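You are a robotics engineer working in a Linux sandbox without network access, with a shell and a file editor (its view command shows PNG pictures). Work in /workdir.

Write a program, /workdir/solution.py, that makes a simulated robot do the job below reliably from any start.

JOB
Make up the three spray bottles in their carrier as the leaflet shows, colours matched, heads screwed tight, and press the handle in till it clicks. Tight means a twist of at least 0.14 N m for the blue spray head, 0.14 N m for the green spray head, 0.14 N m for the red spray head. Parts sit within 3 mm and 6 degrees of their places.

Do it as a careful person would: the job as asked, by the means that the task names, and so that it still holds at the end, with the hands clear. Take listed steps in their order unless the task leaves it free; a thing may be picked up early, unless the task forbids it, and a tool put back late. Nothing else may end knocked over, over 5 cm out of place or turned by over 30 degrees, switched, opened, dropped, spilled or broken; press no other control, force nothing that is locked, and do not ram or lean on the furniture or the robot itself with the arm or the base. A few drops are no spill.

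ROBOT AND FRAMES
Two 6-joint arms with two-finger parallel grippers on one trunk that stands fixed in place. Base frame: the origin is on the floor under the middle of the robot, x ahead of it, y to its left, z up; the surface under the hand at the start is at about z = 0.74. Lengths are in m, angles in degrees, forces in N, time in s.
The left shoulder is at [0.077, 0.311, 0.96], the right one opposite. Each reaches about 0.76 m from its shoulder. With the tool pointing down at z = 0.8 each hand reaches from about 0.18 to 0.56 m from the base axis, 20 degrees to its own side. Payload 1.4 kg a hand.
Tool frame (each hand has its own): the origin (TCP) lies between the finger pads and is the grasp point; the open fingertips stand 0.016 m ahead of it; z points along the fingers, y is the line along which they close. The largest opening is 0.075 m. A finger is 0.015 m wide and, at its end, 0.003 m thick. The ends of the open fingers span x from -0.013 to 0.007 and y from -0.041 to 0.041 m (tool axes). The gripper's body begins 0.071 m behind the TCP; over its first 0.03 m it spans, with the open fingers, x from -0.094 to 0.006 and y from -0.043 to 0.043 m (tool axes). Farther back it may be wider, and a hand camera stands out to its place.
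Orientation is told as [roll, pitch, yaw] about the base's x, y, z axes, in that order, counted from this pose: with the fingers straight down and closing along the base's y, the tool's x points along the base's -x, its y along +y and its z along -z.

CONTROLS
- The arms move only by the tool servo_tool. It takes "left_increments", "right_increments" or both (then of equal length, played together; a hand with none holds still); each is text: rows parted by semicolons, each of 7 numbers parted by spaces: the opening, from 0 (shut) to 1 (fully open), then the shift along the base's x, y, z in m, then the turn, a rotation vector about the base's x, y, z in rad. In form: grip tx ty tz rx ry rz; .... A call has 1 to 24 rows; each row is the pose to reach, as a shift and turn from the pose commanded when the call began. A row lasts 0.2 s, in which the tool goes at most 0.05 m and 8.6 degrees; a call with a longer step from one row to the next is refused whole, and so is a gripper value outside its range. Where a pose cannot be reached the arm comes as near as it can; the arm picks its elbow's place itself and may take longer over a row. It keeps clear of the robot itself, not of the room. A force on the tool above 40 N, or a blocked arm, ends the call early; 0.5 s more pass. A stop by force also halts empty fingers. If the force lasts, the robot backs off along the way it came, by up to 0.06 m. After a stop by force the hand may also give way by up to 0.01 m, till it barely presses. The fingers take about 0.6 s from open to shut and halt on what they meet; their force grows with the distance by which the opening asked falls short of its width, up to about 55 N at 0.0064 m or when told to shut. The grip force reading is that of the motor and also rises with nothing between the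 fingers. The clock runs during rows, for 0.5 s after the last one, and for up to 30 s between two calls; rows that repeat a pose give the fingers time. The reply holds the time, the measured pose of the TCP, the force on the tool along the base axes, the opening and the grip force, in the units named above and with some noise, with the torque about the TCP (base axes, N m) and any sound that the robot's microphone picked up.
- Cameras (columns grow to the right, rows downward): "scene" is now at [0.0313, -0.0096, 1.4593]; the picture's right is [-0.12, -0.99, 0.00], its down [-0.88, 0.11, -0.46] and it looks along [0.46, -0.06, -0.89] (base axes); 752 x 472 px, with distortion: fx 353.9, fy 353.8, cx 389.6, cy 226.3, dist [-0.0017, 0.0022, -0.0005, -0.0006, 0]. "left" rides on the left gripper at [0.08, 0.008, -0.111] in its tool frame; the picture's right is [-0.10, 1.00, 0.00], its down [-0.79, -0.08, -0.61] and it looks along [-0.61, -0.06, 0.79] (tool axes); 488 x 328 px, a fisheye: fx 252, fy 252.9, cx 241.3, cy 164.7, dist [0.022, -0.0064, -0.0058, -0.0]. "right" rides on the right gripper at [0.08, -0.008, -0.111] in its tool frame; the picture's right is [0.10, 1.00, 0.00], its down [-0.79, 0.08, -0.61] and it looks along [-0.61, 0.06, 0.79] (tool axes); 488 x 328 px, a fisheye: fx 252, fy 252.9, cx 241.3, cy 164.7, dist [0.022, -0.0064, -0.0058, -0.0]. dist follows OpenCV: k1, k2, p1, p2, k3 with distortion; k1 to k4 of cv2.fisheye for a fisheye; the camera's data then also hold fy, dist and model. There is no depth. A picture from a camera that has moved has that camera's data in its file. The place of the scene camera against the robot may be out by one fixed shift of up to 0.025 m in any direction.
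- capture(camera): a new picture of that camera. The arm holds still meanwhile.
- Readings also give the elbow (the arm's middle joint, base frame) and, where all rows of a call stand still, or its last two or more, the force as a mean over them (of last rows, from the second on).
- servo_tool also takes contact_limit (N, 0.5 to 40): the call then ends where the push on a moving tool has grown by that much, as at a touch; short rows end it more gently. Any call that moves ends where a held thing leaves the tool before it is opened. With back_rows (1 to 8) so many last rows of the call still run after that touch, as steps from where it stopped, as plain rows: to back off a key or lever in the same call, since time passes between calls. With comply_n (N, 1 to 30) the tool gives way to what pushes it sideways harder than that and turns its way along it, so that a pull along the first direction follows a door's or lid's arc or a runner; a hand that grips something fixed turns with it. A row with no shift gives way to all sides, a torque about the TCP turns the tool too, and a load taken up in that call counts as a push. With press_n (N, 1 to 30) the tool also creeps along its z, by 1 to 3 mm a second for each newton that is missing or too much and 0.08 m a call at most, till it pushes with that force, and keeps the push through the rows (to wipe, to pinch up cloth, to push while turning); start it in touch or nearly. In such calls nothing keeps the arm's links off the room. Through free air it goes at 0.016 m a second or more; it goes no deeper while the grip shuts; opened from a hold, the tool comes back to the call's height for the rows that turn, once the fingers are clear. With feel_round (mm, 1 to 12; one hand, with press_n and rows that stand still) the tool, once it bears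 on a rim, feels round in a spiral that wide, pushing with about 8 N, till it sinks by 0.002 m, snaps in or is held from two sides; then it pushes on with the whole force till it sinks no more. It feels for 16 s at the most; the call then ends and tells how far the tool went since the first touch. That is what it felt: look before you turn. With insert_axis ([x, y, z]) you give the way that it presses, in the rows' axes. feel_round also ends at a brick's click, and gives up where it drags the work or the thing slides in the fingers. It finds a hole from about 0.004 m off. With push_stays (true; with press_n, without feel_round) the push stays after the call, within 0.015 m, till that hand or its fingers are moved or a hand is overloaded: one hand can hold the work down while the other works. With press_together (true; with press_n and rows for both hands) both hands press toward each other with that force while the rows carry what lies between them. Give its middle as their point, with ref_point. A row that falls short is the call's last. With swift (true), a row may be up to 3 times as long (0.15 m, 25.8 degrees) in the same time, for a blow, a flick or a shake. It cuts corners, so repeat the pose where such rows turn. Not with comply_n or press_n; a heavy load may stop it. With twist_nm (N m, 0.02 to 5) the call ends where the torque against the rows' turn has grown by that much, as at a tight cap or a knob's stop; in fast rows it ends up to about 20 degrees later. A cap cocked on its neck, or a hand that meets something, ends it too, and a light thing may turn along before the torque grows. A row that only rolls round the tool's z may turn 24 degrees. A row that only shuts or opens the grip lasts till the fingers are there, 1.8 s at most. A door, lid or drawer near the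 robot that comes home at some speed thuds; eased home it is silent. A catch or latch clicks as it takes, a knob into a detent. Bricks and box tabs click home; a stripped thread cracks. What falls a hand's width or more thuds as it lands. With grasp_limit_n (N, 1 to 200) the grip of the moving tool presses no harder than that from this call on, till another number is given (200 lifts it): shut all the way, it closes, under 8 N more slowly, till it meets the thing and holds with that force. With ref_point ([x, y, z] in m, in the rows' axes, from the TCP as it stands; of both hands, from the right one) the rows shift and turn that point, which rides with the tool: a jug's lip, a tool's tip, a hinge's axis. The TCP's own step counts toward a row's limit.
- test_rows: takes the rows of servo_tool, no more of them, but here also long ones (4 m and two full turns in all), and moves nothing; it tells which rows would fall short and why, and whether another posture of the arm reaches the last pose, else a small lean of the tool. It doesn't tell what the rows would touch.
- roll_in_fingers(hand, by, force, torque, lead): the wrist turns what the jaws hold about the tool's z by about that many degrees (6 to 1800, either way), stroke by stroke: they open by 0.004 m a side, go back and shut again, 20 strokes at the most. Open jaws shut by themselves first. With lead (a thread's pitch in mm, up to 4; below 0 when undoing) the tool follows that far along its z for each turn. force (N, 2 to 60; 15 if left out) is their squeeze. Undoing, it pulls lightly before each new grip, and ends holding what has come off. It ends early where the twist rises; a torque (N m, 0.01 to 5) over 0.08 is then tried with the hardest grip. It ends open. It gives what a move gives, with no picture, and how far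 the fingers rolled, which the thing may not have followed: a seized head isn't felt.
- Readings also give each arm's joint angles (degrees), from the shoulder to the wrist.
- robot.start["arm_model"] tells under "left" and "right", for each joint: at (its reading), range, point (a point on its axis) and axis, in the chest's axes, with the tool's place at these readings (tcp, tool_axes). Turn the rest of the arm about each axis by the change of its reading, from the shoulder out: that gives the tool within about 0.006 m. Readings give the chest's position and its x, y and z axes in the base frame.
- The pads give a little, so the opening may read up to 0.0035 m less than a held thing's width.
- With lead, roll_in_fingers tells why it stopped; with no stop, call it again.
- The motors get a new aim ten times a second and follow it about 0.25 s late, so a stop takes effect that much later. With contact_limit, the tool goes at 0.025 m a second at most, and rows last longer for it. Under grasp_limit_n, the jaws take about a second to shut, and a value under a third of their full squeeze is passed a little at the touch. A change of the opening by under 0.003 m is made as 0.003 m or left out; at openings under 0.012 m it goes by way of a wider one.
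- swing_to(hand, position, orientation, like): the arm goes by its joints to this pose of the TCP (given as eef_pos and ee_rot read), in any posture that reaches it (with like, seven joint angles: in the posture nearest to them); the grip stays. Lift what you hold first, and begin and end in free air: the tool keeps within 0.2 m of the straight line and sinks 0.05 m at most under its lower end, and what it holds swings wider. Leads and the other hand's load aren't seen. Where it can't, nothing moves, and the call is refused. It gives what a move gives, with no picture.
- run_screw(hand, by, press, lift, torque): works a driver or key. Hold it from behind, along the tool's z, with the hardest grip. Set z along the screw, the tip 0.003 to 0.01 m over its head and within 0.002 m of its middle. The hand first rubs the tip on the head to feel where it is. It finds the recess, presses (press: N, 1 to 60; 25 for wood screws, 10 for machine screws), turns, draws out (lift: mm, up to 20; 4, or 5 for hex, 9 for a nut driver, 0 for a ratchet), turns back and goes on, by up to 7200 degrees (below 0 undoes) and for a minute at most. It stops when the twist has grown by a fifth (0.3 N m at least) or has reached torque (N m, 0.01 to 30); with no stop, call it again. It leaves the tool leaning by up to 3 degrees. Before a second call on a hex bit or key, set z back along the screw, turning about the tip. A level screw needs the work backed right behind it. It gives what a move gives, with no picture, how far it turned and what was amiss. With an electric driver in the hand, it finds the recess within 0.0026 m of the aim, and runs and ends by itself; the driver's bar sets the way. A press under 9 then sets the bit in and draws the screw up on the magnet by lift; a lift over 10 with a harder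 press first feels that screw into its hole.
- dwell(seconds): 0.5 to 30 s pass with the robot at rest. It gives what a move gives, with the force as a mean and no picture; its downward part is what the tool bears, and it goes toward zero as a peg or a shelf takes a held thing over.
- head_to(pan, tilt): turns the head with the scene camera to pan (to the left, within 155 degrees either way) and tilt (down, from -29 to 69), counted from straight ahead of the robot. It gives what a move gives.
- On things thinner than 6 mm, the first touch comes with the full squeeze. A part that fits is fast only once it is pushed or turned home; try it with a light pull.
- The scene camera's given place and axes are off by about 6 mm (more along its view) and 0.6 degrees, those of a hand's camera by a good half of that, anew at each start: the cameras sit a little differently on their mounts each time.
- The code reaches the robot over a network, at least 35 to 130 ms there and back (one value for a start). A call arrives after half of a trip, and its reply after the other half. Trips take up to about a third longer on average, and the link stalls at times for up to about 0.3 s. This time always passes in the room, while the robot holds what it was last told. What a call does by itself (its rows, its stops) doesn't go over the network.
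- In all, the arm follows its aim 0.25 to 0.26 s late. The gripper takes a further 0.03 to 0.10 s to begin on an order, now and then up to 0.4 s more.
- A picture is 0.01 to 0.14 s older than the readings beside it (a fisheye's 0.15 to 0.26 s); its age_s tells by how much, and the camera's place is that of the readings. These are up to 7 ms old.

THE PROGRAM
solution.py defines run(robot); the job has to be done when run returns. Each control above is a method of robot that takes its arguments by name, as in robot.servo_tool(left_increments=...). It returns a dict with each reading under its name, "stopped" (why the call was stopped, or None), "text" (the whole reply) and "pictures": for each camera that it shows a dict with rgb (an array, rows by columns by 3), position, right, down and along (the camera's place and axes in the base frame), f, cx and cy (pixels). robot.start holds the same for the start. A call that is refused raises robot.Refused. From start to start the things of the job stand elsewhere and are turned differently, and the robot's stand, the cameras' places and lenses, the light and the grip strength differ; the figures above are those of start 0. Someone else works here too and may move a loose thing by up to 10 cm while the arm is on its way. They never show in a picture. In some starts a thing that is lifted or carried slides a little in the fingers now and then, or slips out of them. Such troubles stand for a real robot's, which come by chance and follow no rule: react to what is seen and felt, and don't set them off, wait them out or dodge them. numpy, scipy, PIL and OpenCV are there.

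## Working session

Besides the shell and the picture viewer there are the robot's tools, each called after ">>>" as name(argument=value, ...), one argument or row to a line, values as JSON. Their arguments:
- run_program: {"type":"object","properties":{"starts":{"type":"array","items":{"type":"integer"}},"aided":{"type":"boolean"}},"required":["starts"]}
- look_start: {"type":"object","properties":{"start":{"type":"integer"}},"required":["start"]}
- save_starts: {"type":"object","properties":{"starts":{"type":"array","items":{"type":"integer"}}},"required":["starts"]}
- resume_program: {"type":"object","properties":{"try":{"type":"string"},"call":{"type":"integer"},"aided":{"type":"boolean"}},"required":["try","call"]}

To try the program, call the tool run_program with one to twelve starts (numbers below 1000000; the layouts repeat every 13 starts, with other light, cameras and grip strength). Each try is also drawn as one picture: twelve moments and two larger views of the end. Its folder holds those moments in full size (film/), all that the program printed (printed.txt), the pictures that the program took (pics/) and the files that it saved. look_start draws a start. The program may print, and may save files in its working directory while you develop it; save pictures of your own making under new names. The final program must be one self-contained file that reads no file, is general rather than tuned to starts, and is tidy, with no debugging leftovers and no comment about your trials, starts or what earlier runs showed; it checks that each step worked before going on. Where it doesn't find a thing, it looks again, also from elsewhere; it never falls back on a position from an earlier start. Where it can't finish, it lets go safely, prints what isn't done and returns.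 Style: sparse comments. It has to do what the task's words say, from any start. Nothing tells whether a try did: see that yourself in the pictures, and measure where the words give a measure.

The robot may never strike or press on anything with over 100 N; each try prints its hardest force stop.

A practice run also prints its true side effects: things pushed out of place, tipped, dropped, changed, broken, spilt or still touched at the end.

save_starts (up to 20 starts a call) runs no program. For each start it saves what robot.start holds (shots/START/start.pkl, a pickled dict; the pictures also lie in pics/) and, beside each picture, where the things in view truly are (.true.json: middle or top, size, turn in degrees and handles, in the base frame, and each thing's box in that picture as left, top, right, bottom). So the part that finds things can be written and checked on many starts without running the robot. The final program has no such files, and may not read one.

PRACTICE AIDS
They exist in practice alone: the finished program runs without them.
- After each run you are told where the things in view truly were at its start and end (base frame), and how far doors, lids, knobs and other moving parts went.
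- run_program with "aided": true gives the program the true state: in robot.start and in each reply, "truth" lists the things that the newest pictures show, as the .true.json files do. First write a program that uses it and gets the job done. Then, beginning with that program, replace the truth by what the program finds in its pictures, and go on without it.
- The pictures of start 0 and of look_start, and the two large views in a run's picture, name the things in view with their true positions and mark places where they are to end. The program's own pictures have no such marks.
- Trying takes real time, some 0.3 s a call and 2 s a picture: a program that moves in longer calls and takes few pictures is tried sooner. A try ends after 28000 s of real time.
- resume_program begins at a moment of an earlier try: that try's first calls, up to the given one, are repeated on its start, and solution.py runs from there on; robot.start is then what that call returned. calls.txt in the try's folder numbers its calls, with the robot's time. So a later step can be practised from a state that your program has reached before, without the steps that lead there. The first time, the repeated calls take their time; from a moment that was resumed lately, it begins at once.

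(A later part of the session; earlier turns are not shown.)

>>> run_program(
  starts=[4,9,5,10,11,16,19,7,25,17,22,20],
  aided=true,
)

```text
start 4: the program ran to its end; ended at 807 s after 408 calls; force stops 0; side effects: spray tube1 is still touched; picture: runs/035_start4/film.png
truly, at the start (base frame, m): bottle carrier middle [0.558, -0.026, 0.769], turned -46.0 degrees; blue spray bottle middle [0.377, 0.151, 0.815], turned 44.0 degrees; blue neck ring middle [0.22, 0.16, 0.754], turned 14.0 degrees; dip tube middle [0.42, 0.272, 0.822], turned -46.0 degrees; green spray bottle middle [0.314, 0.277, 0.815], turned -28.0 degrees; green neck ring middle [0.405, 0.017, 0.754], turned -44.0 degrees; dip tube middle [0.462, 0.229, 0.822], turned -46.0 degrees; red spray bottle middle [0.469, 0.105, 0.815], turned -161.0 degrees; red neck ring middle [0.31, 0.034, 0.754], turned -80.0 degrees; dip tube middle [0.504, 0.186, 0.822], turned -46.0 degrees; blue spray head middle [0.702, -0.064, 0.763], turned -136.0 degrees; green spray head middle [0.597, -0.194, 0.763], turned -129.0 degrees; red spray head middle [0.665, -0.301, 0.763], turned -83.0 degrees; carrying handle middle [0.787, -0.11, 0.864], turned -46.0 degrees; storage label middle [0.313, 0.419, 0.815], turned -45.0 degrees; label feeder middle [0.331, 0.437, 0.777], turned -45.0 degrees
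truly, at the end (base frame, m): bottle carrier middle [0.558, -0.026, 0.769], turned -46.0 degrees; blue spray bottle middle [0.599, 0.014, 0.82], turned -8.0 degrees; blue neck ring middle [0.599, 0.014, 0.864], turned -105.0 degrees; dip tube middle [0.419, 0.272, 0.822], turned -46.0 degrees; green spray bottle middle [0.502, -0.01, 0.82], turned -102.0 degrees; green neck ring middle [0.501, -0.01, 0.864], turned -19.0 degrees; dip tube middle [0.166, 0.474, 0.983], turned -34.0 degrees; red spray bottle middle [0.572, -0.082, 0.82], turned 168.0 degrees; red neck ring middle [0.572, -0.082, 0.864], turned -147.0 degrees; dip tube middle [0.571, -0.082, 0.833], turned -67.0 degrees; blue spray head middle [0.702, -0.064, 0.763], turned -136.0 degrees; green spray head middle [0.597, -0.194, 0.763], turned -129.0 degrees; red spray head middle [0.665, -0.301, 0.763], turned -83.0 degrees; carrying handle middle [0.787, -0.11, 0.864], turned -46.0 degrees; storage label middle [0.313, 0.419, 0.815], turned -45.0 degrees; washing soda box middle [0.249, 0.553, 0.758], turned 48.0 degrees
Trying again: the blue bottle is not seen where it should be.
Trying again: the blue bottle is not seen where it should be.
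Trying again: the blue bottle is not seen where it should be.
Trying again: the blue bottle is not seen where it should be.
Trying again: the blue bottle is not seen where it should be.
Left for later: the blue bottle is not seen where it should be.
Trying again: there is no place to set the dip tube 2 down.
Trying again: there is no place to set the dip tube 2 down.
Trying again: there is no place to set the dip tube 2 down.
Trying again: there is no place to set the dip tube 2 down.
Stopped: there is no place to set the dip tube 2 down.
Not done: the dip tube 2 is not in its place; the dip tube 3 is not in its place; the red head is not in its place; the green head is not in its place; the blue head is not in its place; the handle is not in its place.
408 calls, t 806, real 890, cpu 29

start 9: the program ran to its end; ended at 2626 s after 1468 calls; force stops 0; side effects: none; picture: runs/035_start9/film.png
truly, at the start (base frame, m): bottle carrier middle [0.546, -0.034, 0.769], turned -45.0 degrees; blue spray bottle middle [0.38, 0.344, 0.815], turned -130.0 degrees; blue neck ring middle [0.269, 0.133, 0.754], turned -173.0 degrees; dip tube middle [0.405, 0.263, 0.822], turned -45.0 degrees; green spray bottle middle [0.293, 0.235, 0.815], turned -149.0 degrees; green neck ring middle [0.391, 0.018, 0.754], turned 12.0 degrees; dip tube middle [0.447, 0.22, 0.822], turned -45.0 degrees; red spray bottle middle [0.374, 0.125, 0.815], turned 87.0 degrees; red neck ring middle [0.43, 0.079, 0.754], turned 52.0 degrees; dip tube middle [0.489, 0.178, 0.822], turned -45.0 degrees; green spray head middle [0.573, -0.239, 0.763], turned 117.0 degrees; red spray head middle [0.69, -0.25, 0.791], turned 45.0 degrees; carrying handle middle [0.776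, -0.115, 0.864], turned -45.0 degrees; tube stand middle [0.447, 0.221, 0.771], turned -45.0 degrees; storage label middle [0.313, 0.419, 0.815], turned -45.0 degrees; label feeder middle [0.331, 0.437, 0.777], turned -45.0 degrees
truly, at the end (base frame, m): bottle carrier middle [0.566, -0.033, 0.769], turned -34.0 degrees; blue spray bottle middle [0.598, 0.016, 0.82], turned -114.0 degrees; blue neck ring middle [0.597, 0.016, 0.864], turned 147.0 degrees; green spray bottle middle [0.507, -0.028, 0.82], turned 49.0 degrees; green neck ring middle [0.506, -0.028, 0.864], turned -25.0 degrees; dip tube middle [0.597, 0.016, 0.833], turned -52.0 degrees; red spray bottle middle [0.59, -0.085, 0.82], turned 12.0 degrees; red neck ring middle [0.59, -0.084, 0.864], turned -149.0 degrees; blue spray head middle [0.788, -0.276, 0.768], turned 51.0 degrees; green spray head middle [0.496, -0.027, 0.905], turned -7.0 degrees; red spray head middle [0.6, -0.09, 0.905], turned 153.0 degrees; carrying handle middle [0.776, -0.115, 0.864], turned -45.0 degrees; storage label middle [0.313, 0.419, 0.815], turned -45.0 degrees; washing soda box middle [0.249, 0.553, 0.758], turned 48.0 degrees; label feeder middle [0.331, 0.437, 0.777], turned -45.0 degrees; brown carton back top flap middle [0.108, 0.539, 0.751], turned to 0.0 degrees (shut 90.0, open 0.0)
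truly, parts that move: brown carton back top flap turns from 90 (shut) to 0 (open) degrees: 0 at the start, 0 to 0 on the way, 0 at the end; brown carton right top flap turns from 90 (shut) to 0 (open) degrees: -0 at the start, -0 to -0 on the way, -0 at the end
Trying again: the blue head is out of reach.
Trying again: the blue head is out of reach.
Trying again: the blue head is out of reach.
Trying again: the blue head is out of reach.
Trying again: the blue head is out of reach.
Left for later: the blue head is out of reach.
Left for later: it took too many steps.
Trying again: the green head is not seen in its place.
Trying again: the blue head is out of reach.
Trying again: the blue head is out of reach.
Trying again: the blue head is out of reach.
Trying again: the blue head is out of reach.
Trying again: the blue head is out of reach.
Left for later: the blue head is out of reach.
Trying again: the right hand did not get hold of the red head.
Trying again: the red head has moved.
Trying again: the red head has moved.
Trying again: the right hand did not get hold of the red head.
Trying again: the right hand did not get hold of the red head.
Stopped: it took too many steps.
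Not done: the blue head is not in its place; the handle is not in its place; the red head is not fast.
1468 calls, t 2626, real 3585, cpu 81

start 5: the program ran to its end; ended at 675 s after 356 calls; force stops 0; side effects: none; picture: runs/035_start5/film.png
truly, at the start (base frame, m): bottle carrier middle [0.423, -0.111, 0.769], turned -90.0 degrees; blue spray bottle middle [0.621, 0.206, 0.815], turned 19.0 degrees; blue neck ring middle [0.288, 0.262, 0.754], turned -115.0 degrees; dip tube middle [0.534, 0.198, 0.822], turned -90.0 degrees; green spray bottle middle [0.313, 0.115, 0.815], turned -155.0 degrees; green neck ring middle [0.301, 0.044, 0.754], turned -169.0 degrees; dip tube middle [0.534, 0.138, 0.822], turned -90.0 degrees; red spray bottle middle [0.439, 0.098, 0.815], turned -21.0 degrees; red neck ring middle [0.281, -0.047, 0.754], turned -164.0 degrees; dip tube middle [0.534, 0.078, 0.822], turned -90.0 degrees; blue spray head middle [0.482, -0.451, 0.763], turned 28.0 degrees; green spray head middle [0.429, -0.278, 0.768], turned 64.0 degrees; red spray head middle [0.354, -0.38, 0.771], turned -132.0 degrees; carrying handle middle [0.526, -0.331, 0.864], turned -90.0 degrees; brown carton right bottom flap middle [0.334, 0.57, 0.744], turned to -0.0 degrees (shut 90.0, open 0.0); brown carton back bottom flap middle [0.33, 0.605, 0.751], turned to 0.0 degrees (shut 90.0, open 0.0)
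truly, at the end (base frame, m): bottle carrier middle [0.423, -0.111, 0.769], turned -90.0 degrees; blue spray bottle middle [0.48, -0.111, 0.82], turned 33.0 degrees; blue neck ring middle [0.48, -0.11, 0.864], turned -165.0 degrees; dip tube middle [0.383, 0.081, 0.757], turned 63.0 degrees; green spray bottle middle [0.393, -0.061, 0.82], turned 135.0 degrees; green neck ring middle [0.394, -0.06, 0.864], turned 129.0 degrees; dip tube middle [0.393, -0.16, 0.833], turned -130.0 degrees; red spray bottle middle [0.394, -0.16, 0.82], turned -39.0 degrees; red neck ring middle [0.394, -0.16, 0.864], turned -171.0 degrees; dip tube middle [0.48, -0.11, 0.833], turned -72.0 degrees; blue spray head middle [0.482, -0.451, 0.763], turned 28.0 degrees; green spray head middle [0.429, -0.278, 0.768], turned 64.0 degrees; red spray head middle [0.354, -0.38, 0.771], turned -132.0 degrees; carrying handle middle [0.526, -0.331, 0.864], turned -90.0 degrees; brown carton right bottom flap middle [0.334, 0.57, 0.744], turned to -0.0 degrees (shut 90.0, open 0.0); brown carton back bottom flap middle [0.33, 0.605, 0.751], turned to 0.0 degrees (shut 90.0, open 0.0)
truly, parts that move: brown carton right bottom flap turns from 90 (shut) to 0 (open) degrees: -0 at the start, -0 to -0 on the way, -0 at the end; brown carton back bottom flap turns from 90 (shut) to 0 (open) degrees: 0 at the start, 0 to 0 on the way, 0 at the end
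Trying again: the left arm stopped on its way: stopped in row 9 (left hand): the held thing left the tool; the commanded pose is now the measured one.
^^
  File "solution.py", line 2137, in g
    return f(self, *a)
  File "solution.py", line 1829, in advance
    views = self.locate(thing)
  File "solution.py", line 2115, in g
    try: r = f(self, *a, **k)
             ~^^^^^^^^^^^^^^^
  File "solution.py", line 1580, in locate
    self.search(thing)
    ~~~~~~~~~~~^^^^^^^
  File "solution.py", line 2115, in g
    try: r = f(self, *a, **k)
             ~^^^^^^^^^^^^^^^
  File "solution.py", line 1561, in search
    guess = view and self.seek(thing, view)
                     ~~~~~~~~~^^^^^^^^^^^^^
  File "solution.py", line 1505, in seek
    for guess in detect(thing, view, self.known(), allowed or self.on_bench):
                 ~~~~~~^^^^^^^^^^^^^^^^^^^^^^^^^^^^^^^^^^^^^^^^^^^^^^^^^^^^^
  File "solution.py", line 700, in detect
    rests, middle, sigma = RESTS[thing.kind]
                           ~~~~~^^^^^^^^^^^^
KeyError: 'tube'

356 calls, t 675, real 749, cpu 30

start 10: the program ran to its end; ended at 785 s after 458 calls; force stops 0; side effects: none; picture: runs/035_start10/film.png
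truly, at the start (base frame, m): bottle carrier middle [0.433, -0.149, 0.769], turned -13.0 degrees; blue spray bottle middle [0.595, 0.188, 0.815], turned -59.0 degrees; blue neck ring middle [0.592, 0.115, 0.754], turned -18.0 degrees; dip tube middle [0.513, 0.143, 0.822], turned -92.0 degrees; green spray bottle middle [0.431, 0.165, 0.815], turned -8.0 degrees; green neck ring middle [0.255, -0.023, 0.754], turned 68.0 degrees; dip tube middle [0.511, 0.083, 0.822], turned -92.0 degrees; red spray bottle middle [0.439, 0.02, 0.815], turned -173.0 degrees; red neck ring middle [0.364, 0.018, 0.754], turned 2.0 degrees; dip tube middle [0.508, 0.023, 0.822], turned -92.0 degrees; blue spray head middle [0.412, -0.513, 0.763], turned -104.0 degrees; green spray head middle [0.5, -0.475, 0.763], turned -172.0 degrees; red spray head middle [0.394, -0.393, 0.767], turned -89.0 degrees; carrying handle middle [0.489, -0.386, 0.864], turned -92.0 degrees; brown carton right bottom flap middle [0.284, 0.52, 0.744], turned to -0.0 degrees (shut 90.0, open 0.0); brown carton back bottom flap middle [0.28, 0.555, 0.751], turned to 0.0 degrees (shut 90.0, open 0.0)
truly, at the end (base frame, m): bottle carrier middle [0.433, -0.149, 0.769], turned -13.0 degrees; blue spray bottle middle [0.448, -0.092, 0.82], turned -76.0 degrees; blue neck ring middle [0.592, 0.115, 0.754], turned -18.0 degrees; dip tube middle [0.513, 0.143, 0.822], turned -92.0 degrees; green spray bottle middle [0.377, -0.165, 0.82], turned -99.0 degrees; green neck ring middle [0.377, -0.166, 0.864], turned -93.0 degrees; dip tube middle [0.511, 0.083, 0.822], turned -92.0 degrees; red spray bottle middle [0.475, -0.189, 0.82], turned 135.0 degrees; red neck ring middle [0.475, -0.19, 0.864], turned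 9.0 degrees; dip tube middle [0.508, 0.023, 0.822], turned -92.0 degrees; blue spray head middle [0.412, -0.513, 0.763], turned -104.0 degrees; green spray head middle [0.5, -0.475, 0.763], turned -172.0 degrees; red spray head middle [0.394, -0.393, 0.767], turned -89.0 degrees; carrying handle middle [0.489, -0.386, 0.864], turned -92.0 degrees; brown carton back bottom flap middle [0.28, 0.555, 0.751], turned to 0.0 degrees (shut 90.0, open 0.0); brown carton right bottom flap middle [0.284, 0.52, 0.744], turned to -0.0 degrees (shut 90.0, open 0.0)
truly, parts that move: brown carton right bottom flap turns from 90 (shut) to 0 (open) degrees: -0 at the start, -0 to -0 on the way, -0 at the end; brown carton back bottom flap turns from 90 (shut) to 0 (open) degrees: 0 at the start, 0 to 0 on the way, 0 at the end; brown carton right wall turns from 90 (shut) to 0 (open) degrees: 2 at the start, 2 to 2 on the way, 2 at the end
Trying again: the blue ring is out of reach.
Trying again: the blue ring is out of reach.
Trying again: the blue ring is out of reach.
Trying again: the blue ring is out of reach.
Trying again: the blue ring is out of reach.
Left for later: the blue ring is out of reach.
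Trying again: the blue ring is out of reach.
Trying again: the blue ring is out of reach.
Trying again: the blue ring is out of reach.
Trying again: the blue ring is out of reach.
Trying again: the blue ring is out of reach.
Left for later: the blue ring is out of reach.
Trying again: the blue ring is out of reach.
Trying again: the blue ring is out of reach.
Trying again: the blue ring is out of reach.
Trying again: the blue ring is out of reach.
Trying again: the blue ring is out of reach.
Left for later: the blue ring is out of reach.
Trying again: the blue ring is out of reach.
Trying again: the blue ring is out of reach.
Trying again: the blue ring is out of reach.
Trying again: the blue ring is out of reach.
Trying again: the blue ring is out of reach.
Stopped: the blue ring is out of reach.
Not done: the blue ring is not in its place; the dip tube 1 is not in its place; the dip tube 2 is not in its place; the dip tube 3 is not in its place; the red head is not in its place; the green head is not in its place; the blue head is not in its place; the handle is not in its place.
458 calls, t 785, real 791, cpu 40

start 11: the program ran to its end; ended at 545 s after 311 calls; force stops 0; side effects: none; picture: runs/035_start11/film.png
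truly, at the start (base frame, m): bottle carrier middle [0.462, -0.06, 0.769], turned -90.0 degrees; blue spray bottle middle [0.392, 0.201, 0.815], turned -172.0 degrees; blue neck ring middle [0.332, 0.277, 0.754], turned 6.0 degrees; dip tube middle [0.572, 0.25, 0.822], turned -90.0 degrees; green spray bottle middle [0.477, 0.248, 0.815], turned -119.0 degrees; green neck ring middle [0.372, 0.072, 0.754], turned -89.0 degrees; dip tube middle [0.572, 0.19, 0.822], turned -90.0 degrees; red spray bottle middle [0.457, 0.11, 0.815], turned 0.0 degrees; dip tube middle [0.572, 0.13, 0.822], turned -90.0 degrees; blue spray head middle [0.51, -0.437, 0.763], turned 140.0 degrees; green spray head middle [0.454, -0.199, 0.765], turned 71.0 degrees; red spray head middle [0.341, -0.337, 0.764], turned 24.0 degrees; carrying handle middle [0.567, -0.28, 0.864], turned -90.0 degrees; tube stand middle [0.572, 0.19, 0.771], turned -90.0 degrees; drying rack middle [0.422, -0.315, 0.759], turned -90.0 degrees; beige work board middle [0.572, -0.06, 0.744], turned -90.0 degrees
truly, at the end (base frame, m): bottle carrier middle [0.462, -0.06, 0.769], turned -90.0 degrees; blue spray bottle middle [0.519, -0.06, 0.82], turned 122.0 degrees; blue neck ring middle [0.52, -0.061, 0.864], turned 39.0 degrees; dip tube middle [0.572, 0.25, 0.822], turned -90.0 degrees; green spray bottle middle [0.433, -0.011, 0.82], turned -156.0 degrees; green neck ring middle [0.433, -0.01, 0.864], turned 60.0 degrees; dip tube middle [0.572, 0.19, 0.822], turned -90.0 degrees; red spray bottle middle [0.433, -0.111, 0.82], turned -51.0 degrees; red neck ring middle [0.434, -0.111, 0.864], turned 20.0 degrees; dip tube middle [0.572, 0.13, 0.822], turned -90.0 degrees; blue spray head middle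 [0.51, -0.437, 0.763], turned 140.0 degrees; green spray head middle [0.455, -0.201, 0.765], turned 73.0 degrees; red spray head middle [0.342, -0.338, 0.764], turned 23.0 degrees; carrying handle middle [0.567, -0.28, 0.864], turned -90.0 degrees; drying rack middle [0.422, -0.315, 0.759], turned -90.0 degrees; brown carton right bottom flap middle [0.384, 0.62, 0.744], turned to -0.0 degrees (shut 90.0, open 0.0)
truly, parts that move: brown carton right bottom flap turns from 90 (shut) to 0 (open) degrees: -0 at the start, -0 to -0 on the way, -0 at the end; brown carton back bottom flap turns from 90 (shut) to 0 (open) degrees: 0 at the start, 0 to 0 on the way, 0 at the end
Trying again: the right arm stopped on its way: right hand out of reach, approached as far as the arm can.
Trying again: the right arm stopped on its way: right hand out of reach, approached as far as the arm can.
Trying again: the right arm stopped on its way: right hand out of reach, approached as far as the arm can.
Trying again: the right arm stopped on its way: right hand out of reach, approached as far as the arm can.
Trying again: the right arm stopped on its way: right hand out of reach, approached as far as the arm can.
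Left for later: the right arm stopped on its way: right hand out of reach, approached as far as the arm can.
Trying again: the right arm stopped on its way: right hand out of reach, approached as far as the arm can.
Trying again: the right arm stopped on its way: right hand out of reach, approached as far as the arm can.
Trying again: the right arm stopped on its way: right hand out of reach, approached as far as the arm can.
Trying again: the right arm stopped on its way: right hand out of reach, approached as far as the arm can.
Stopped: the right arm stopped on its way: right hand out of reach, approached as far as the arm can.
Not done: the dip tube 1 is not in its place; the dip tube 2 is not in its place; the dip tube 3 is not in its place; the red head is not in its place; the green head is not in its place; the blue head is not in its place; the handle is not in its place.
311 calls, t 545, real 641, cpu 26

start 16: the program ran to its end; ended at 2316 s after 1136 calls; force stops 0; side effects: none; picture: runs/035_start16/film.png
truly, at the start (base frame, m): bottle carrier middle [0.439, 0.004, 0.769], turned 98.0 degrees; blue spray bottle middle [0.407, 0.243, 0.815], turned 0.0 degrees; blue neck ring middle [0.322, 0.314, 0.754], turned -90.0 degrees; dip tube middle [0.522, 0.3, 0.822], turned -90.0 degrees; green spray bottle middle [0.381, 0.467, 0.765], turned -3.0 degrees; green neck ring middle [0.595, 0.276, 0.754], turned -167.0 degrees; dip tube middle [0.522, 0.24, 0.822], turned -90.0 degrees; red spray bottle middle [0.432, 0.47, 0.765], turned 177.0 degrees; red neck ring middle [0.322, 0.242, 0.754], turned -90.0 degrees; dip tube middle [0.522, 0.18, 0.822], turned -90.0 degrees; blue spray head middle [0.4, -0.417, 0.759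], turned -118.0 degrees; green spray head middle [0.401, -0.217, 0.768], turned -47.0 degrees; red spray head middle [0.529, -0.346, 0.763], turned 94.0 degrees; carrying handle middle [0.517, -0.23, 0.864], turned -90.0 degrees; brown carton right bottom flap middle [0.334, 0.67, 0.744], turned to -0.0 degrees (shut 90.0, open 0.0); drying rack middle [0.372, -0.265, 0.759], turned -90.0 degrees
truly, at the end (base frame, m): bottle carrier middle [0.439, 0.004, 0.769], turned 98.0 degrees; blue spray bottle middle [0.382, -0.003, 0.82], turned 133.0 degrees; blue neck ring middle [0.383, -0.005, 0.864], turned -18.0 degrees; green spray bottle middle [0.475, -0.042, 0.82], turned -70.0 degrees; green neck ring middle [0.475, -0.041, 0.864], turned -85.0 degrees; red spray bottle middle [0.461, 0.058, 0.82], turned 72.0 degrees; red neck ring middle [0.461, 0.059, 0.864], turned -52.0 degrees; blue spray head middle [0.371, -0.005, 0.905], turned 10.0 degrees; green spray head middle [0.482, -0.051, 0.905], turned 127.0 degrees; red spray head middle [0.46, 0.069, 0.905], turned -81.0 degrees; carrying handle middle [0.517, -0.229, 0.864], turned -98.0 degrees; brown carton right bottom flap middle [0.334, 0.67, 0.744], turned to -0.0 degrees (shut 90.0, open 0.0); brown carton back bottom flap middle [0.33, 0.705, 0.751], turned to 0.0 degrees (shut 90.0, open 0.0); drying rack middle [0.372, -0.265, 0.759], turned -90.0 degrees; brown carton right wall middle [0.419, 0.67, 0.744], turned to 2.0 degrees (shut 90.0, open 0.0); brown carton back wall middle [0.419, 0.705, 0.751], turned to 178.0 degrees (shut 90.0, open 0.0)
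truly, parts that move: brown carton right bottom flap turns from 90 (shut) to 0 (open) degrees: -0 at the start, -0 to -0 on the way, -0 at the end; brown carton back bottom flap turns from 90 (shut) to 0 (open) degrees: 0 at the start, 0 to 0 on the way, 0 at the end; brown carton right wall turns from 90 (shut) to 0 (open) degrees: 2 at the start, 2 to 2 on the way, 2 at the end; brown carton back wall turns from 90 (shut) to 0 (open) degrees: 178 at the start, 178 to 178 on the way, 178 at the end
Trying again: the green ring has moved.
Trying again: the red head is not seen in its place.
Trying again: the red head is not seen in its place.
Trying again: the red head is not seen in its place.
Trying again: the red head is not seen in its place.
Trying again: the red head is not seen in its place.
Left for later: the red head is not seen in its place.
Trying again: the right hand did not get hold of the blue head.
Trying again: the red head is not seen in its place.
Trying again: the red head is not seen in its place.
Trying again: the red head is not seen in its place.
Trying again: the red head is not seen in its place.
Trying again: the red head is not seen in its place.
Left for later: the red head is not seen in its place.
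Trying again: the red head is not seen in its place.
Trying again: the red head is not seen in its place.
Trying again: the red head is not seen in its place.
Trying again: the red head is not seen in its place.
Trying again: the red head is not seen in its place.
Left for later: the red head is not seen in its place.
Trying again: the red head is not seen in its place.
Trying again: the red head is not seen in its place.
Trying again: the red head is not seen in its place.
Trying again: the red head is not seen in its place.
Trying again: the red head is not seen in its place.
Stopped: the red head is not seen in its place.
Not done: the handle is not in its place; the red head is not fast.
1136 calls, t 2316, real 2750, cpu 94

start 19: the program ran to its end; ended at 1812 s after 895 calls; force stops 0; side effects: none; picture: runs/035_start19/film.png
truly, at the start (base frame, m): bottle carrier middle [0.404, -0.124, 0.769], turned 154.0 degrees; blue spray bottle middle [0.443, 0.102, 0.815], turned -30.0 degrees; blue neck ring middle [0.341, 0.208, 0.754], turned 91.0 degrees; dip tube middle [0.574, 0.177, 0.822], turned -92.0 degrees; green spray bottle middle [0.448, 0.338, 0.766], turned -3.0 degrees; green neck ring middle [0.371, 0.053, 0.754], turned -92.0 degrees; dip tube middle [0.572, 0.117, 0.822], turned -92.0 degrees; red spray bottle middle [0.585, -0.099, 0.815], turned 11.0 degrees; red neck ring middle [0.347, 0.118, 0.754], turned -103.0 degrees; dip tube middle [0.571, 0.057, 0.822], turned -92.0 degrees; blue spray head middle [0.411, -0.493, 0.768], turned -17.0 degrees; green spray head middle [0.48, -0.482, 0.763], turned -102.0 degrees; red spray head middle [0.392, -0.347, 0.773], turned 150.0 degrees; carrying handle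 middle [0.554, -0.352, 0.864], turned -92.0 degrees; brown carton right bottom flap middle [0.334, 0.57, 0.744], turned to -0.0 degrees (shut 90.0, open 0.0); brown carton back bottom flap middle [0.33, 0.605, 0.751], turned to 0.0 degrees (shut 90.0, open 0.0)
truly, at the end (base frame, m): bottle carrier middle [0.404, -0.124, 0.769], turned 154.0 degrees; blue spray bottle middle [0.378, -0.175, 0.82], turned -152.0 degrees; blue neck ring middle [0.379, -0.175, 0.864], turned -64.0 degrees; green spray bottle middle [0.462, -0.118, 0.82], turned -68.0 degrees; green neck ring middle [0.461, -0.119, 0.864], turned -164.0 degrees; red spray bottle middle [0.372, -0.075, 0.82], turned -33.0 degrees; red neck ring middle [0.372, -0.075, 0.864], turned -149.0 degrees; blue spray head middle [0.373, -0.185, 0.905], turned 64.0 degrees; green spray head middle [0.473, -0.117, 0.905], turned -175.0 degrees; red spray head middle [0.365, -0.066, 0.905], turned -55.0 degrees; carrying handle middle [0.404, -0.124, 0.87], turned -26.0 degrees; brown carton right bottom flap middle [0.334, 0.57, 0.744], turned to -0.0 degrees (shut 90.0, open 0.0); brown carton back bottom flap middle [0.33, 0.605, 0.751], turned to 0.0 degrees (shut 90.0, open 0.0); drying rack middle [0.409, -0.383, 0.759], turned -92.0 degrees; brown carton right wall middle [0.419, 0.57, 0.744], turned to 2.0 degrees (shut 90.0, open 0.0); brown carton back wall middle [0.419, 0.605, 0.751], turned to 178.0 degrees (shut 90.0, open 0.0)
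truly, parts that move: brown carton right bottom flap turns from 90 (shut) to 0 (open) degrees: -0 at the start, -0 to -0 on the way, -0 at the end; brown carton back bottom flap turns from 90 (shut) to 0 (open) degrees: 0 at the start, 0 to 0 on the way, 0 at the end; brown carton right wall turns from 90 (shut) to 0 (open) degrees: 2 at the start, 2 to 2 on the way, 2 at the end; brown carton right top flap turns from 90 (shut) to 0 (open) degrees: -0 at the start, -0 to -0 on the way, -0 at the end; brown carton back wall turns from 90 (shut) to 0 (open) degrees: 178 at the start, 178 to 178 on the way, 178 at the end
Trying again: the green bottle has moved.
Trying again: the left hand did not get hold of the green bottle.
Trying again: the left hand did not get hold of the green bottle.
Trying again: the left hand did not get hold of the green bottle.
Trying again: the right arm has no free way.
Trying again: the right arm has no free way.
Trying again: the blue head is not seen in its place.
Done.
895 calls, t 1812, real 2280, cpu 86

start 7: the program ran to its end; ended at 1834 s after 957 calls; force stops 0; side effects: none; picture: runs/035_start7/film.png
truly, at the start (base frame, m): bottle carrier middle [0.468, -0.198, 0.769], turned 94.0 degrees; blue spray bottle middle [0.377, -0.021, 0.815], turned 164.0 degrees; blue neck ring middle [0.495, 0.152, 0.754], turned 142.0 degrees; dip tube middle [0.525, 0.086, 0.822], turned -90.0 degrees; green spray bottle middle [0.361, 0.259, 0.766], turned -177.0 degrees; green neck ring middle [0.307, -0.234, 0.754], turned -114.0 degrees; dip tube middle [0.525, 0.025, 0.822], turned -90.0 degrees; red spray bottle middle [0.284, 0.154, 0.815], turned -75.0 degrees; red neck ring middle [0.273,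 0.031, 0.754], turned -50.0 degrees; dip tube middle [0.525, -0.035, 0.822], turned -90.0 degrees; blue spray head middle [0.307, -0.391, 0.763], turned -145.0 degrees; green spray head middle [0.389, -0.385, 0.774], turned 83.0 degrees; red spray head middle [0.392, -0.516, 0.772], turned 90.0 degrees; carrying handle middle [0.522, -0.444, 0.864], turned -90.0 degrees; beige work board middle [0.526, -0.224, 0.744], turned -90.0 degrees; drying rack middle [0.378, -0.48, 0.759], turned -90.0 degrees
truly, at the end (base frame, m): bottle carrier middle [0.468, -0.197, 0.769], turned 94.0 degrees; blue spray bottle middle [0.41, -0.2, 0.82], turned -69.0 degrees; blue neck ring middle [0.409, -0.201, 0.864], turned -99.0 degrees; green spray bottle middle [0.5, -0.246, 0.82], turned 6.0 degrees; green neck ring middle [0.5, -0.246, 0.864], turned -130.0 degrees; red spray bottle middle [0.494, -0.146, 0.82], turned 142.0 degrees; red neck ring middle [0.494, -0.146, 0.864], turned -149.0 degrees; blue spray head middle [0.399, -0.201, 0.905], turned 4.0 degrees; green spray head middle [0.496, -0.236, 0.905], turned -70.0 degrees; red spray head middle [0.499, -0.136, 0.905], turned -118.0 degrees; carrying handle middle [0.522, -0.444, 0.864], turned -90.0 degrees; brown carton back bottom flap middle [0.33, 0.505, 0.751], turned to 0.0 degrees (shut 90.0, open 0.0); brown carton right bottom flap middle [0.334, 0.47, 0.744], turned to -0.0 degrees (shut 90.0, open 0.0); drying rack middle [0.378, -0.48, 0.759], turned -90.0 degrees; brown carton back wall middle [0.419, 0.505, 0.751], turned to 178.0 degrees (shut 90.0, open 0.0); brown carton front bottom flap middle [0.33, 0.655, 0.742], turned to 0.0 degrees (shut 90.0, open 0.0)
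truly, parts that move: brown carton back bottom flap turns from 90 (shut) to 0 (open) degrees: 0 at the start, 0 to 0 on the way, 0 at the end; brown carton right bottom flap turns from 90 (shut) to 0 (open) degrees: -0 at the start, -0 to -0 on the way, -0 at the end; brown carton right wall turns from 90 (shut) to 0 (open) degrees: 2 at the start, 2 to 2 on the way, 2 at the end; brown carton right top flap turns from 90 (shut) to 0 (open) degrees: -0 at the start, -0 to -0 on the way, -0 at the end; brown carton back wall turns from 90 (shut) to 0 (open) degrees: 178 at the start, 178 to 178 on the way, 178 at the end; brown carton front bottom flap turns from 90 (shut) to 0 (open) degrees: 0 at the start, 0 to 0 on the way, 0 at the end
Trying again: the red head is not seen in its place.
Trying again: the red head is not seen in its place.
Trying again: the red head is not seen in its place.
Trying again: the red head is not seen in its place.
Trying again: the red head is not seen in its place.
Left for later: the red head is not seen in its place.
Trying again: the green head is not seen in its place.
Trying again: the green head is not seen in its place.
Trying again: the green head is not seen in its place.
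Trying again: the green head is not seen in its place.
Trying again: the green head is not seen in its place.
Left for later: the green head is not seen in its place.
Trying again: the green head is not seen in its place.
Trying again: the green head is not seen in its place.
Trying again: the green head is not seen in its place.
Trying again: the green head is not seen in its place.
Trying again: the green head is not seen in its place.
Left for later: the green head is not seen in its place.
Trying again: the green head is not seen in its place.
Trying again: the green head is not seen in its place.
Trying again: the green head is not seen in its place.
Trying again: the green head is not seen in its place.
Trying again: the green head is not seen in its place.
Stopped: the green head is not seen in its place.
Not done: the handle is not in its place; the green head is not fast.
957 calls, t 1834, real 2250, cpu 68

start 25: the program ran to its end; ended at 1746 s after 926 calls; force stops 0; side effects: none; picture: runs/035_start25/film.png
truly, at the start (base frame, m): bottle carrier middle [0.512, -0.11, 0.769], turned -90.0 degrees; blue spray bottle middle [0.507, 0.143, 0.815], turned 0.0 degrees; blue neck ring middle [0.421, 0.244, 0.754], turned -99.0 degrees; dip tube middle [0.622, 0.2, 0.822], turned -90.0 degrees; green spray bottle middle [0.492, 0.246, 0.815], turned -161.0 degrees; green neck ring middle [0.369, -0.11, 0.754], turned 179.0 degrees; dip tube middle [0.622, 0.14, 0.822], turned -90.0 degrees; red spray bottle middle [0.471, 0.047, 0.815], turned 87.0 degrees; red neck ring middle [0.582, 0.295, 0.751], turned 39.0 degrees; dip tube middle [0.622, 0.08, 0.822], turned -90.0 degrees; blue spray head middle [0.395, -0.438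, 0.763], turned -124.0 degrees; green spray head middle [0.384, -0.325, 0.763], turned 93.0 degrees; red spray head middle [0.501, -0.284, 0.771], turned 58.0 degrees; carrying handle middle [0.617, -0.33, 0.864], turned -90.0 degrees; brown carton right bottom flap middle [0.434, 0.57, 0.744], turned to -0.0 degrees (shut 90.0, open 0.0); brown carton back bottom flap middle [0.43, 0.605, 0.751], turned to 0.0 degrees (shut 90.0, open 0.0)
truly, at the end (base frame, m): bottle carrier middle [0.578, -0.154, 0.769], turned -82.0 degrees; blue spray bottle middle [0.635, -0.146, 0.82], turned -6.0 degrees; blue neck ring middle [0.635, -0.146, 0.864], turned -111.0 degrees; green spray bottle middle [0.542, -0.109, 0.82], turned -163.0 degrees; green neck ring middle [0.543, -0.108, 0.864], turned -76.0 degrees; red spray bottle middle [0.556, -0.209, 0.82], turned 87.0 degrees; red neck ring middle [0.556, -0.21, 0.864], turned -57.0 degrees; blue spray head middle [0.629, -0.136, 0.911], turned -61.0 degrees; green spray head middle [0.535, -0.101, 0.905], turned -49.0 degrees; red spray head middle [0.557, -0.198, 0.909], turned -97.0 degrees; carrying handle middle [0.617, -0.33, 0.864], turned -85.0 degrees; brown carton right bottom flap middle [0.434, 0.57, 0.744], turned to -0.0 degrees (shut 90.0, open 0.0); brown carton back bottom flap middle [0.43, 0.605, 0.751], turned to 0.0 degrees (shut 90.0, open 0.0); drying rack middle [0.47, -0.365, 0.759], turned -89.0 degrees
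truly, parts that move: brown carton right bottom flap turns from 90 (shut) to 0 (open) degrees: -0 at the start, -0 to -0 on the way, -0 at the end; brown carton back bottom flap turns from 90 (shut) to 0 (open) degrees: 0 at the start, 0 to 0 on the way, 0 at the end; brown carton right wall turns from 90 (shut) to 0 (open) degrees: 2 at the start, 2 to 2 on the way, 2 at the end
Trying again: the right hand did not get hold of the dip tube 1.
Trying again: no hand can turn the blue head.
Trying again: no hand can turn the blue head.
Trying again: no hand can turn the blue head.
Trying again: no hand can turn the blue head.
Trying again: no hand can turn the blue head.
Left for later: no hand can turn the blue head.
Trying again: the green head is not seen in its place.
Trying again: the red head has moved.
Trying again: the red head has moved.
Trying again: the red head has moved.
Trying again: the red head has moved.
Trying again: the red head has moved.
Left for later: the red head has moved.
Trying again: no hand can turn the blue head.
Trying again: no hand can turn the blue head.
Trying again: no hand can turn the blue head.
Trying again: no hand can turn the blue head.
Trying again: no hand can turn the blue head.
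Left for later: no hand can turn the blue head.
Trying again: the red head has moved.
Trying again: the red head has moved.
Trying again: the red head has moved.
Trying again: the red head has moved.
Trying again: the red head has moved.
Stopped: the red head has moved.
Not done: the handle is not in its place; the red head is not fast; the blue head is not fast.
926 calls, t 1746, real 2215, cpu 68

start 17: the program ran to its end; ended at 696 s after 439 calls; force stops 0; side effects: none; picture: runs/035_start17/film.png
truly, at the start (base frame, m): bottle carrier middle [0.558, -0.026, 0.769], turned -46.0 degrees; blue spray bottle middle [0.377, 0.151, 0.815], turned 44.0 degrees; blue neck ring middle [0.22, 0.16, 0.754], turned 14.0 degrees; dip tube middle [0.42, 0.272, 0.822], turned -46.0 degrees; green spray bottle middle [0.314, 0.277, 0.815], turned -28.0 degrees; green neck ring middle [0.405, 0.017, 0.754], turned -44.0 degrees; dip tube middle [0.462, 0.229, 0.822], turned -46.0 degrees; red spray bottle middle [0.469, 0.105, 0.815], turned -161.0 degrees; red neck ring middle [0.31, 0.034, 0.754], turned -80.0 degrees; dip tube middle [0.504, 0.186, 0.822], turned -46.0 degrees; blue spray head middle [0.702, -0.064, 0.763], turned -136.0 degrees; green spray head middle [0.597, -0.194, 0.763], turned -129.0 degrees; red spray head middle [0.665, -0.301, 0.763], turned -83.0 degrees; carrying handle middle [0.787, -0.11, 0.864], turned -46.0 degrees; storage label middle [0.313, 0.419, 0.815], turned -45.0 degrees; label feeder middle [0.331, 0.437, 0.777], turned -45.0 degrees
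truly, at the end (base frame, m): bottle carrier middle [0.558, -0.026, 0.769], turned -46.0 degrees; blue spray bottle middle [0.599, 0.015, 0.82], turned -9.0 degrees; blue neck ring middle [0.598, 0.015, 0.864], turned -172.0 degrees; dip tube middle [0.419, 0.272, 0.822], turned -46.0 degrees; green spray bottle middle [0.502, -0.01, 0.82], turned -103.0 degrees; green neck ring middle [0.503, -0.011, 0.864], turned -72.0 degrees; dip tube middle [0.461, 0.229, 0.822], turned -46.0 degrees; red spray bottle middle [0.572, -0.082, 0.82], turned 173.0 degrees; red neck ring middle [0.572, -0.083, 0.864], turned -144.0 degrees; dip tube middle [0.572, -0.082, 0.833], turned -68.0 degrees; blue spray head middle [0.702, -0.064, 0.763], turned -136.0 degrees; green spray head middle [0.597, -0.194, 0.763], turned -129.0 degrees; red spray head middle [0.665, -0.301, 0.763], turned -83.0 degrees; carrying handle middle [0.787, -0.11, 0.864], turned -46.0 degrees; storage label middle [0.313, 0.419, 0.815], turned -45.0 degrees; washing soda box middle [0.249, 0.553, 0.758], turned 48.0 degrees
Trying again: the green ring could not be lifted: stopped in row 9 (right hand): the held thing left the tool; the commanded pose is now the measured one.
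Trying again: the dip tube 1 does not sit right.
Trying again: the dip tube 1 cannot be seen.
Trying again: the dip tube 1 cannot be seen.
Trying again: the dip tube 1 cannot be seen.
Trying again: the dip tube 1 cannot be seen.
Left for later: the dip tube 1 cannot be seen.
Trying again: the dip tube 1 cannot be seen.
Trying again: the dip tube 1 cannot be seen.
Trying again: the dip tube 1 cannot be seen.
Trying again: the dip tube 1 cannot be seen.
Trying again: the dip tube 1 cannot be seen.
Left for later: the dip tube 1 cannot be seen.
Trying again: the dip tube 1 cannot be seen.
Trying again: the dip tube 1 cannot be seen.
Trying again: the dip tube 1 cannot be seen.
Trying again: the dip tube 1 cannot be seen.
Trying again: the dip tube 1 cannot be seen.
Left for later: the dip tube 1 cannot be seen.
Trying again: the dip tube 1 cannot be seen.
Trying again: the dip tube 1 cannot be seen.
Trying again: the dip tube 1 cannot be seen.
Trying again: the dip tube 1 cannot be seen.
Trying again: the dip tube 1 cannot be seen.
Stopped: the dip tube 1 cannot be seen.
Not done: the dip tube 1 is not in its place; the dip tube 2 is not in its place; the dip tube 3 is not in its place; the red head is not in its place; the green head is not in its place; the blue head is not in its place; the handle is not in its place.
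439 calls, t 696, real 775, cpu 32

start 22: the program ran to its end; ended at 2415 s after 1315 calls; force stops 0; side effects: none; picture: runs/035_start22/film.png
truly, at the start (base frame, m): bottle carrier middle [0.546, -0.034, 0.769], turned -45.0 degrees; blue spray bottle middle [0.38, 0.344, 0.815], turned -130.0 degrees; blue neck ring middle [0.269, 0.133, 0.754], turned -173.0 degrees; dip tube middle [0.405, 0.263, 0.822], turned -45.0 degrees; green spray bottle middle [0.293, 0.235, 0.815], turned -149.0 degrees; green neck ring middle [0.391, 0.018, 0.754], turned 12.0 degrees; dip tube middle [0.447, 0.22, 0.822], turned -45.0 degrees; red spray bottle middle [0.374, 0.125, 0.815], turned 87.0 degrees; red neck ring middle [0.43, 0.079, 0.754], turned 52.0 degrees; dip tube middle [0.489, 0.178, 0.822], turned -45.0 degrees; blue spray head middle [0.788, -0.276, 0.768], turned 51.0 degrees; green spray head middle [0.573, -0.239, 0.763], turned 117.0 degrees; red spray head middle [0.69, -0.25, 0.791], turned 45.0 degrees; carrying handle middle [0.776, -0.115, 0.864], turned -45.0 degrees; storage label middle [0.313, 0.419, 0.815], turned -45.0 degrees; label feeder middle [0.331, 0.437, 0.777], turned -45.0 degrees
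truly, at the end (base frame, m): bottle carrier middle [0.561, -0.034, 0.769], turned -36.0 degrees; blue spray bottle middle [0.596, 0.014, 0.82], turned -111.0 degrees; blue neck ring middle [0.596, 0.014, 0.864], turned 123.0 degrees; green spray bottle middle [0.503, -0.028, 0.82], turned 51.0 degrees; green neck ring middle [0.503, -0.028, 0.864], turned -24.0 degrees; dip tube middle [0.596, 0.014, 0.833], turned -69.0 degrees; red spray bottle middle [0.584, -0.087, 0.82], turned 37.0 degrees; red neck ring middle [0.585, -0.086, 0.864], turned -82.0 degrees; blue spray head middle [0.788, -0.276, 0.768], turned 51.0 degrees; green spray head middle [0.492, -0.026, 0.905], turned -8.0 degrees; red spray head middle [0.594, -0.092, 0.905], turned 156.0 degrees; carrying handle middle [0.776, -0.115, 0.864], turned -45.0 degrees; storage label middle [0.313, 0.419, 0.815], turned -45.0 degrees; washing soda box middle [0.249, 0.553, 0.758], turned 48.0 degrees; label feeder middle [0.331, 0.437, 0.777], turned -45.0 degrees; brown carton back top flap middle [0.108, 0.539, 0.751], turned to 0.0 degrees (shut 90.0, open 0.0)
truly, parts that move: brown carton back top flap turns from 90 (shut) to 0 (open) degrees: 0 at the start, 0 to 0 on the way, 0 at the end; brown carton right top flap turns from 90 (shut) to 0 (open) degrees: -0 at the start, -0 to -0 on the way, -0 at the end
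Trying again: the red ring has moved.
Trying again: the blue head is out of reach.
Trying again: the blue head is out of reach.
Trying again: the blue head is out of reach.
Trying again: the blue head is out of reach.
Trying again: the blue head is out of reach.
Left for later: the blue head is out of reach.
Left for later: it took too many steps.
Trying again: the blue head is out of reach.
Trying again: the blue head is out of reach.
Trying again: the blue head is out of reach.
Trying again: the blue head is out of reach.
Trying again: the blue head is out of reach.
Left for later: the blue head is out of reach.
Trying again: the right hand cannot turn that far.
Trying again: the right hand cannot turn that far.
Trying again: the right hand did not get hold of the red head.
Trying again: no hand can turn the red head.
Trying again: no hand can turn the red head.
Stopped: no hand can turn the red head.
Not done: the blue head is not in its place; the handle is not in its place; the red head is not fast.
1315 calls, t 2415, real 3239, cpu 75

start 20: the program ran to its end; ended at 1831 s after 920 calls; force stops 0; side effects: none; picture: runs/035_start20/film.png
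truly, at the start (base frame, m): bottle carrier middle [0.468, -0.198, 0.769], turned 94.0 degrees; blue spray bottle middle [0.377, -0.021, 0.815], turned 164.0 degrees; blue neck ring middle [0.495, 0.151, 0.754], turned 142.0 degrees; dip tube middle [0.525, 0.085, 0.822], turned -90.0 degrees; green spray bottle middle [0.361, 0.259, 0.766], turned -177.0 degrees; green neck ring middle [0.307, -0.234, 0.754], turned -114.0 degrees; dip tube middle [0.525, 0.025, 0.822], turned -90.0 degrees; red spray bottle middle [0.285, 0.153, 0.815], turned -75.0 degrees; red neck ring middle [0.273, 0.03, 0.754], turned -50.0 degrees; dip tube middle [0.525, -0.035, 0.822], turned -90.0 degrees; blue spray head middle [0.307, -0.391, 0.763], turned -145.0 degrees; green spray head middle [0.389, -0.386, 0.774], turned 83.0 degrees; red spray head middle [0.392, -0.516, 0.772], turned 90.0 degrees; carrying handle middle [0.522, -0.444, 0.864], turned -90.0 degrees; brown carton right bottom flap middle [0.334, 0.47, 0.744], turned to -0.0 degrees (shut 90.0, open 0.0); brown carton back bottom flap middle [0.33, 0.505, 0.751], turned to 0.0 degrees (shut 90.0, open 0.0)
truly, at the end (base frame, m): bottle carrier middle [0.468, -0.198, 0.769], turned 94.0 degrees; blue spray bottle middle [0.41, -0.201, 0.82], turned 89.0 degrees; blue neck ring middle [0.409, -0.202, 0.864], turned -112.0 degrees; green spray bottle middle [0.5, -0.246, 0.82], turned -151.0 degrees; green neck ring middle [0.5, -0.246, 0.864], turned 103.0 degrees; red spray bottle middle [0.494, -0.145, 0.82], turned 144.0 degrees; red neck ring middle [0.495, -0.145, 0.864], turned -144.0 degrees; blue spray head middle [0.399, -0.202, 0.905], turned 4.0 degrees; green spray head middle [0.506, -0.255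, 0.905], turned 124.0 degrees; red spray head middle [0.499, -0.135, 0.905], turned -115.0 degrees; carrying handle middle [0.468, -0.198, 0.87], turned -87.0 degrees; brown carton back bottom flap middle [0.33, 0.505, 0.751], turned to 0.0 degrees (shut 90.0, open 0.0); brown carton right bottom flap middle [0.334, 0.47, 0.744], turned to -0.0 degrees (shut 90.0, open 0.0); drying rack middle [0.377, -0.48, 0.759], turned -90.0 degrees; brown carton back wall middle [0.419, 0.505, 0.751], turned to 178.0 degrees (shut 90.0, open 0.0); brown carton front bottom flap middle [0.33, 0.655, 0.742], turned to 0.0 degrees (shut 90.0, open 0.0)
truly, parts that move: brown carton right bottom flap turns from 90 (shut) to 0 (open) degrees: -0 at the start, -0 to -0 on the way, -0 at the end; brown carton back bottom flap turns from 90 (shut) to 0 (open) degrees: 0 at the start, 0 to 0 on the way, 0 at the end; brown carton right wall turns from 90 (shut) to 0 (open) degrees: 2 at the start, 2 to 2 on the way, 2 at the end; brown carton back wall turns from 90 (shut) to 0 (open) degrees: 178 at the start, 178 to 178 on the way, 178 at the end; brown carton front bottom flap turns from 90 (shut) to 0 (open) degrees: 0 at the start, 0 to 0 on the way, 0 at the end
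Trying again: the left hand did not get hold of the green bottle.
Trying again: the red head is not seen in its place.
Trying again: the blue head is not seen in its place.
Done.
920 calls, t 1831, real 2437, cpu 71
```

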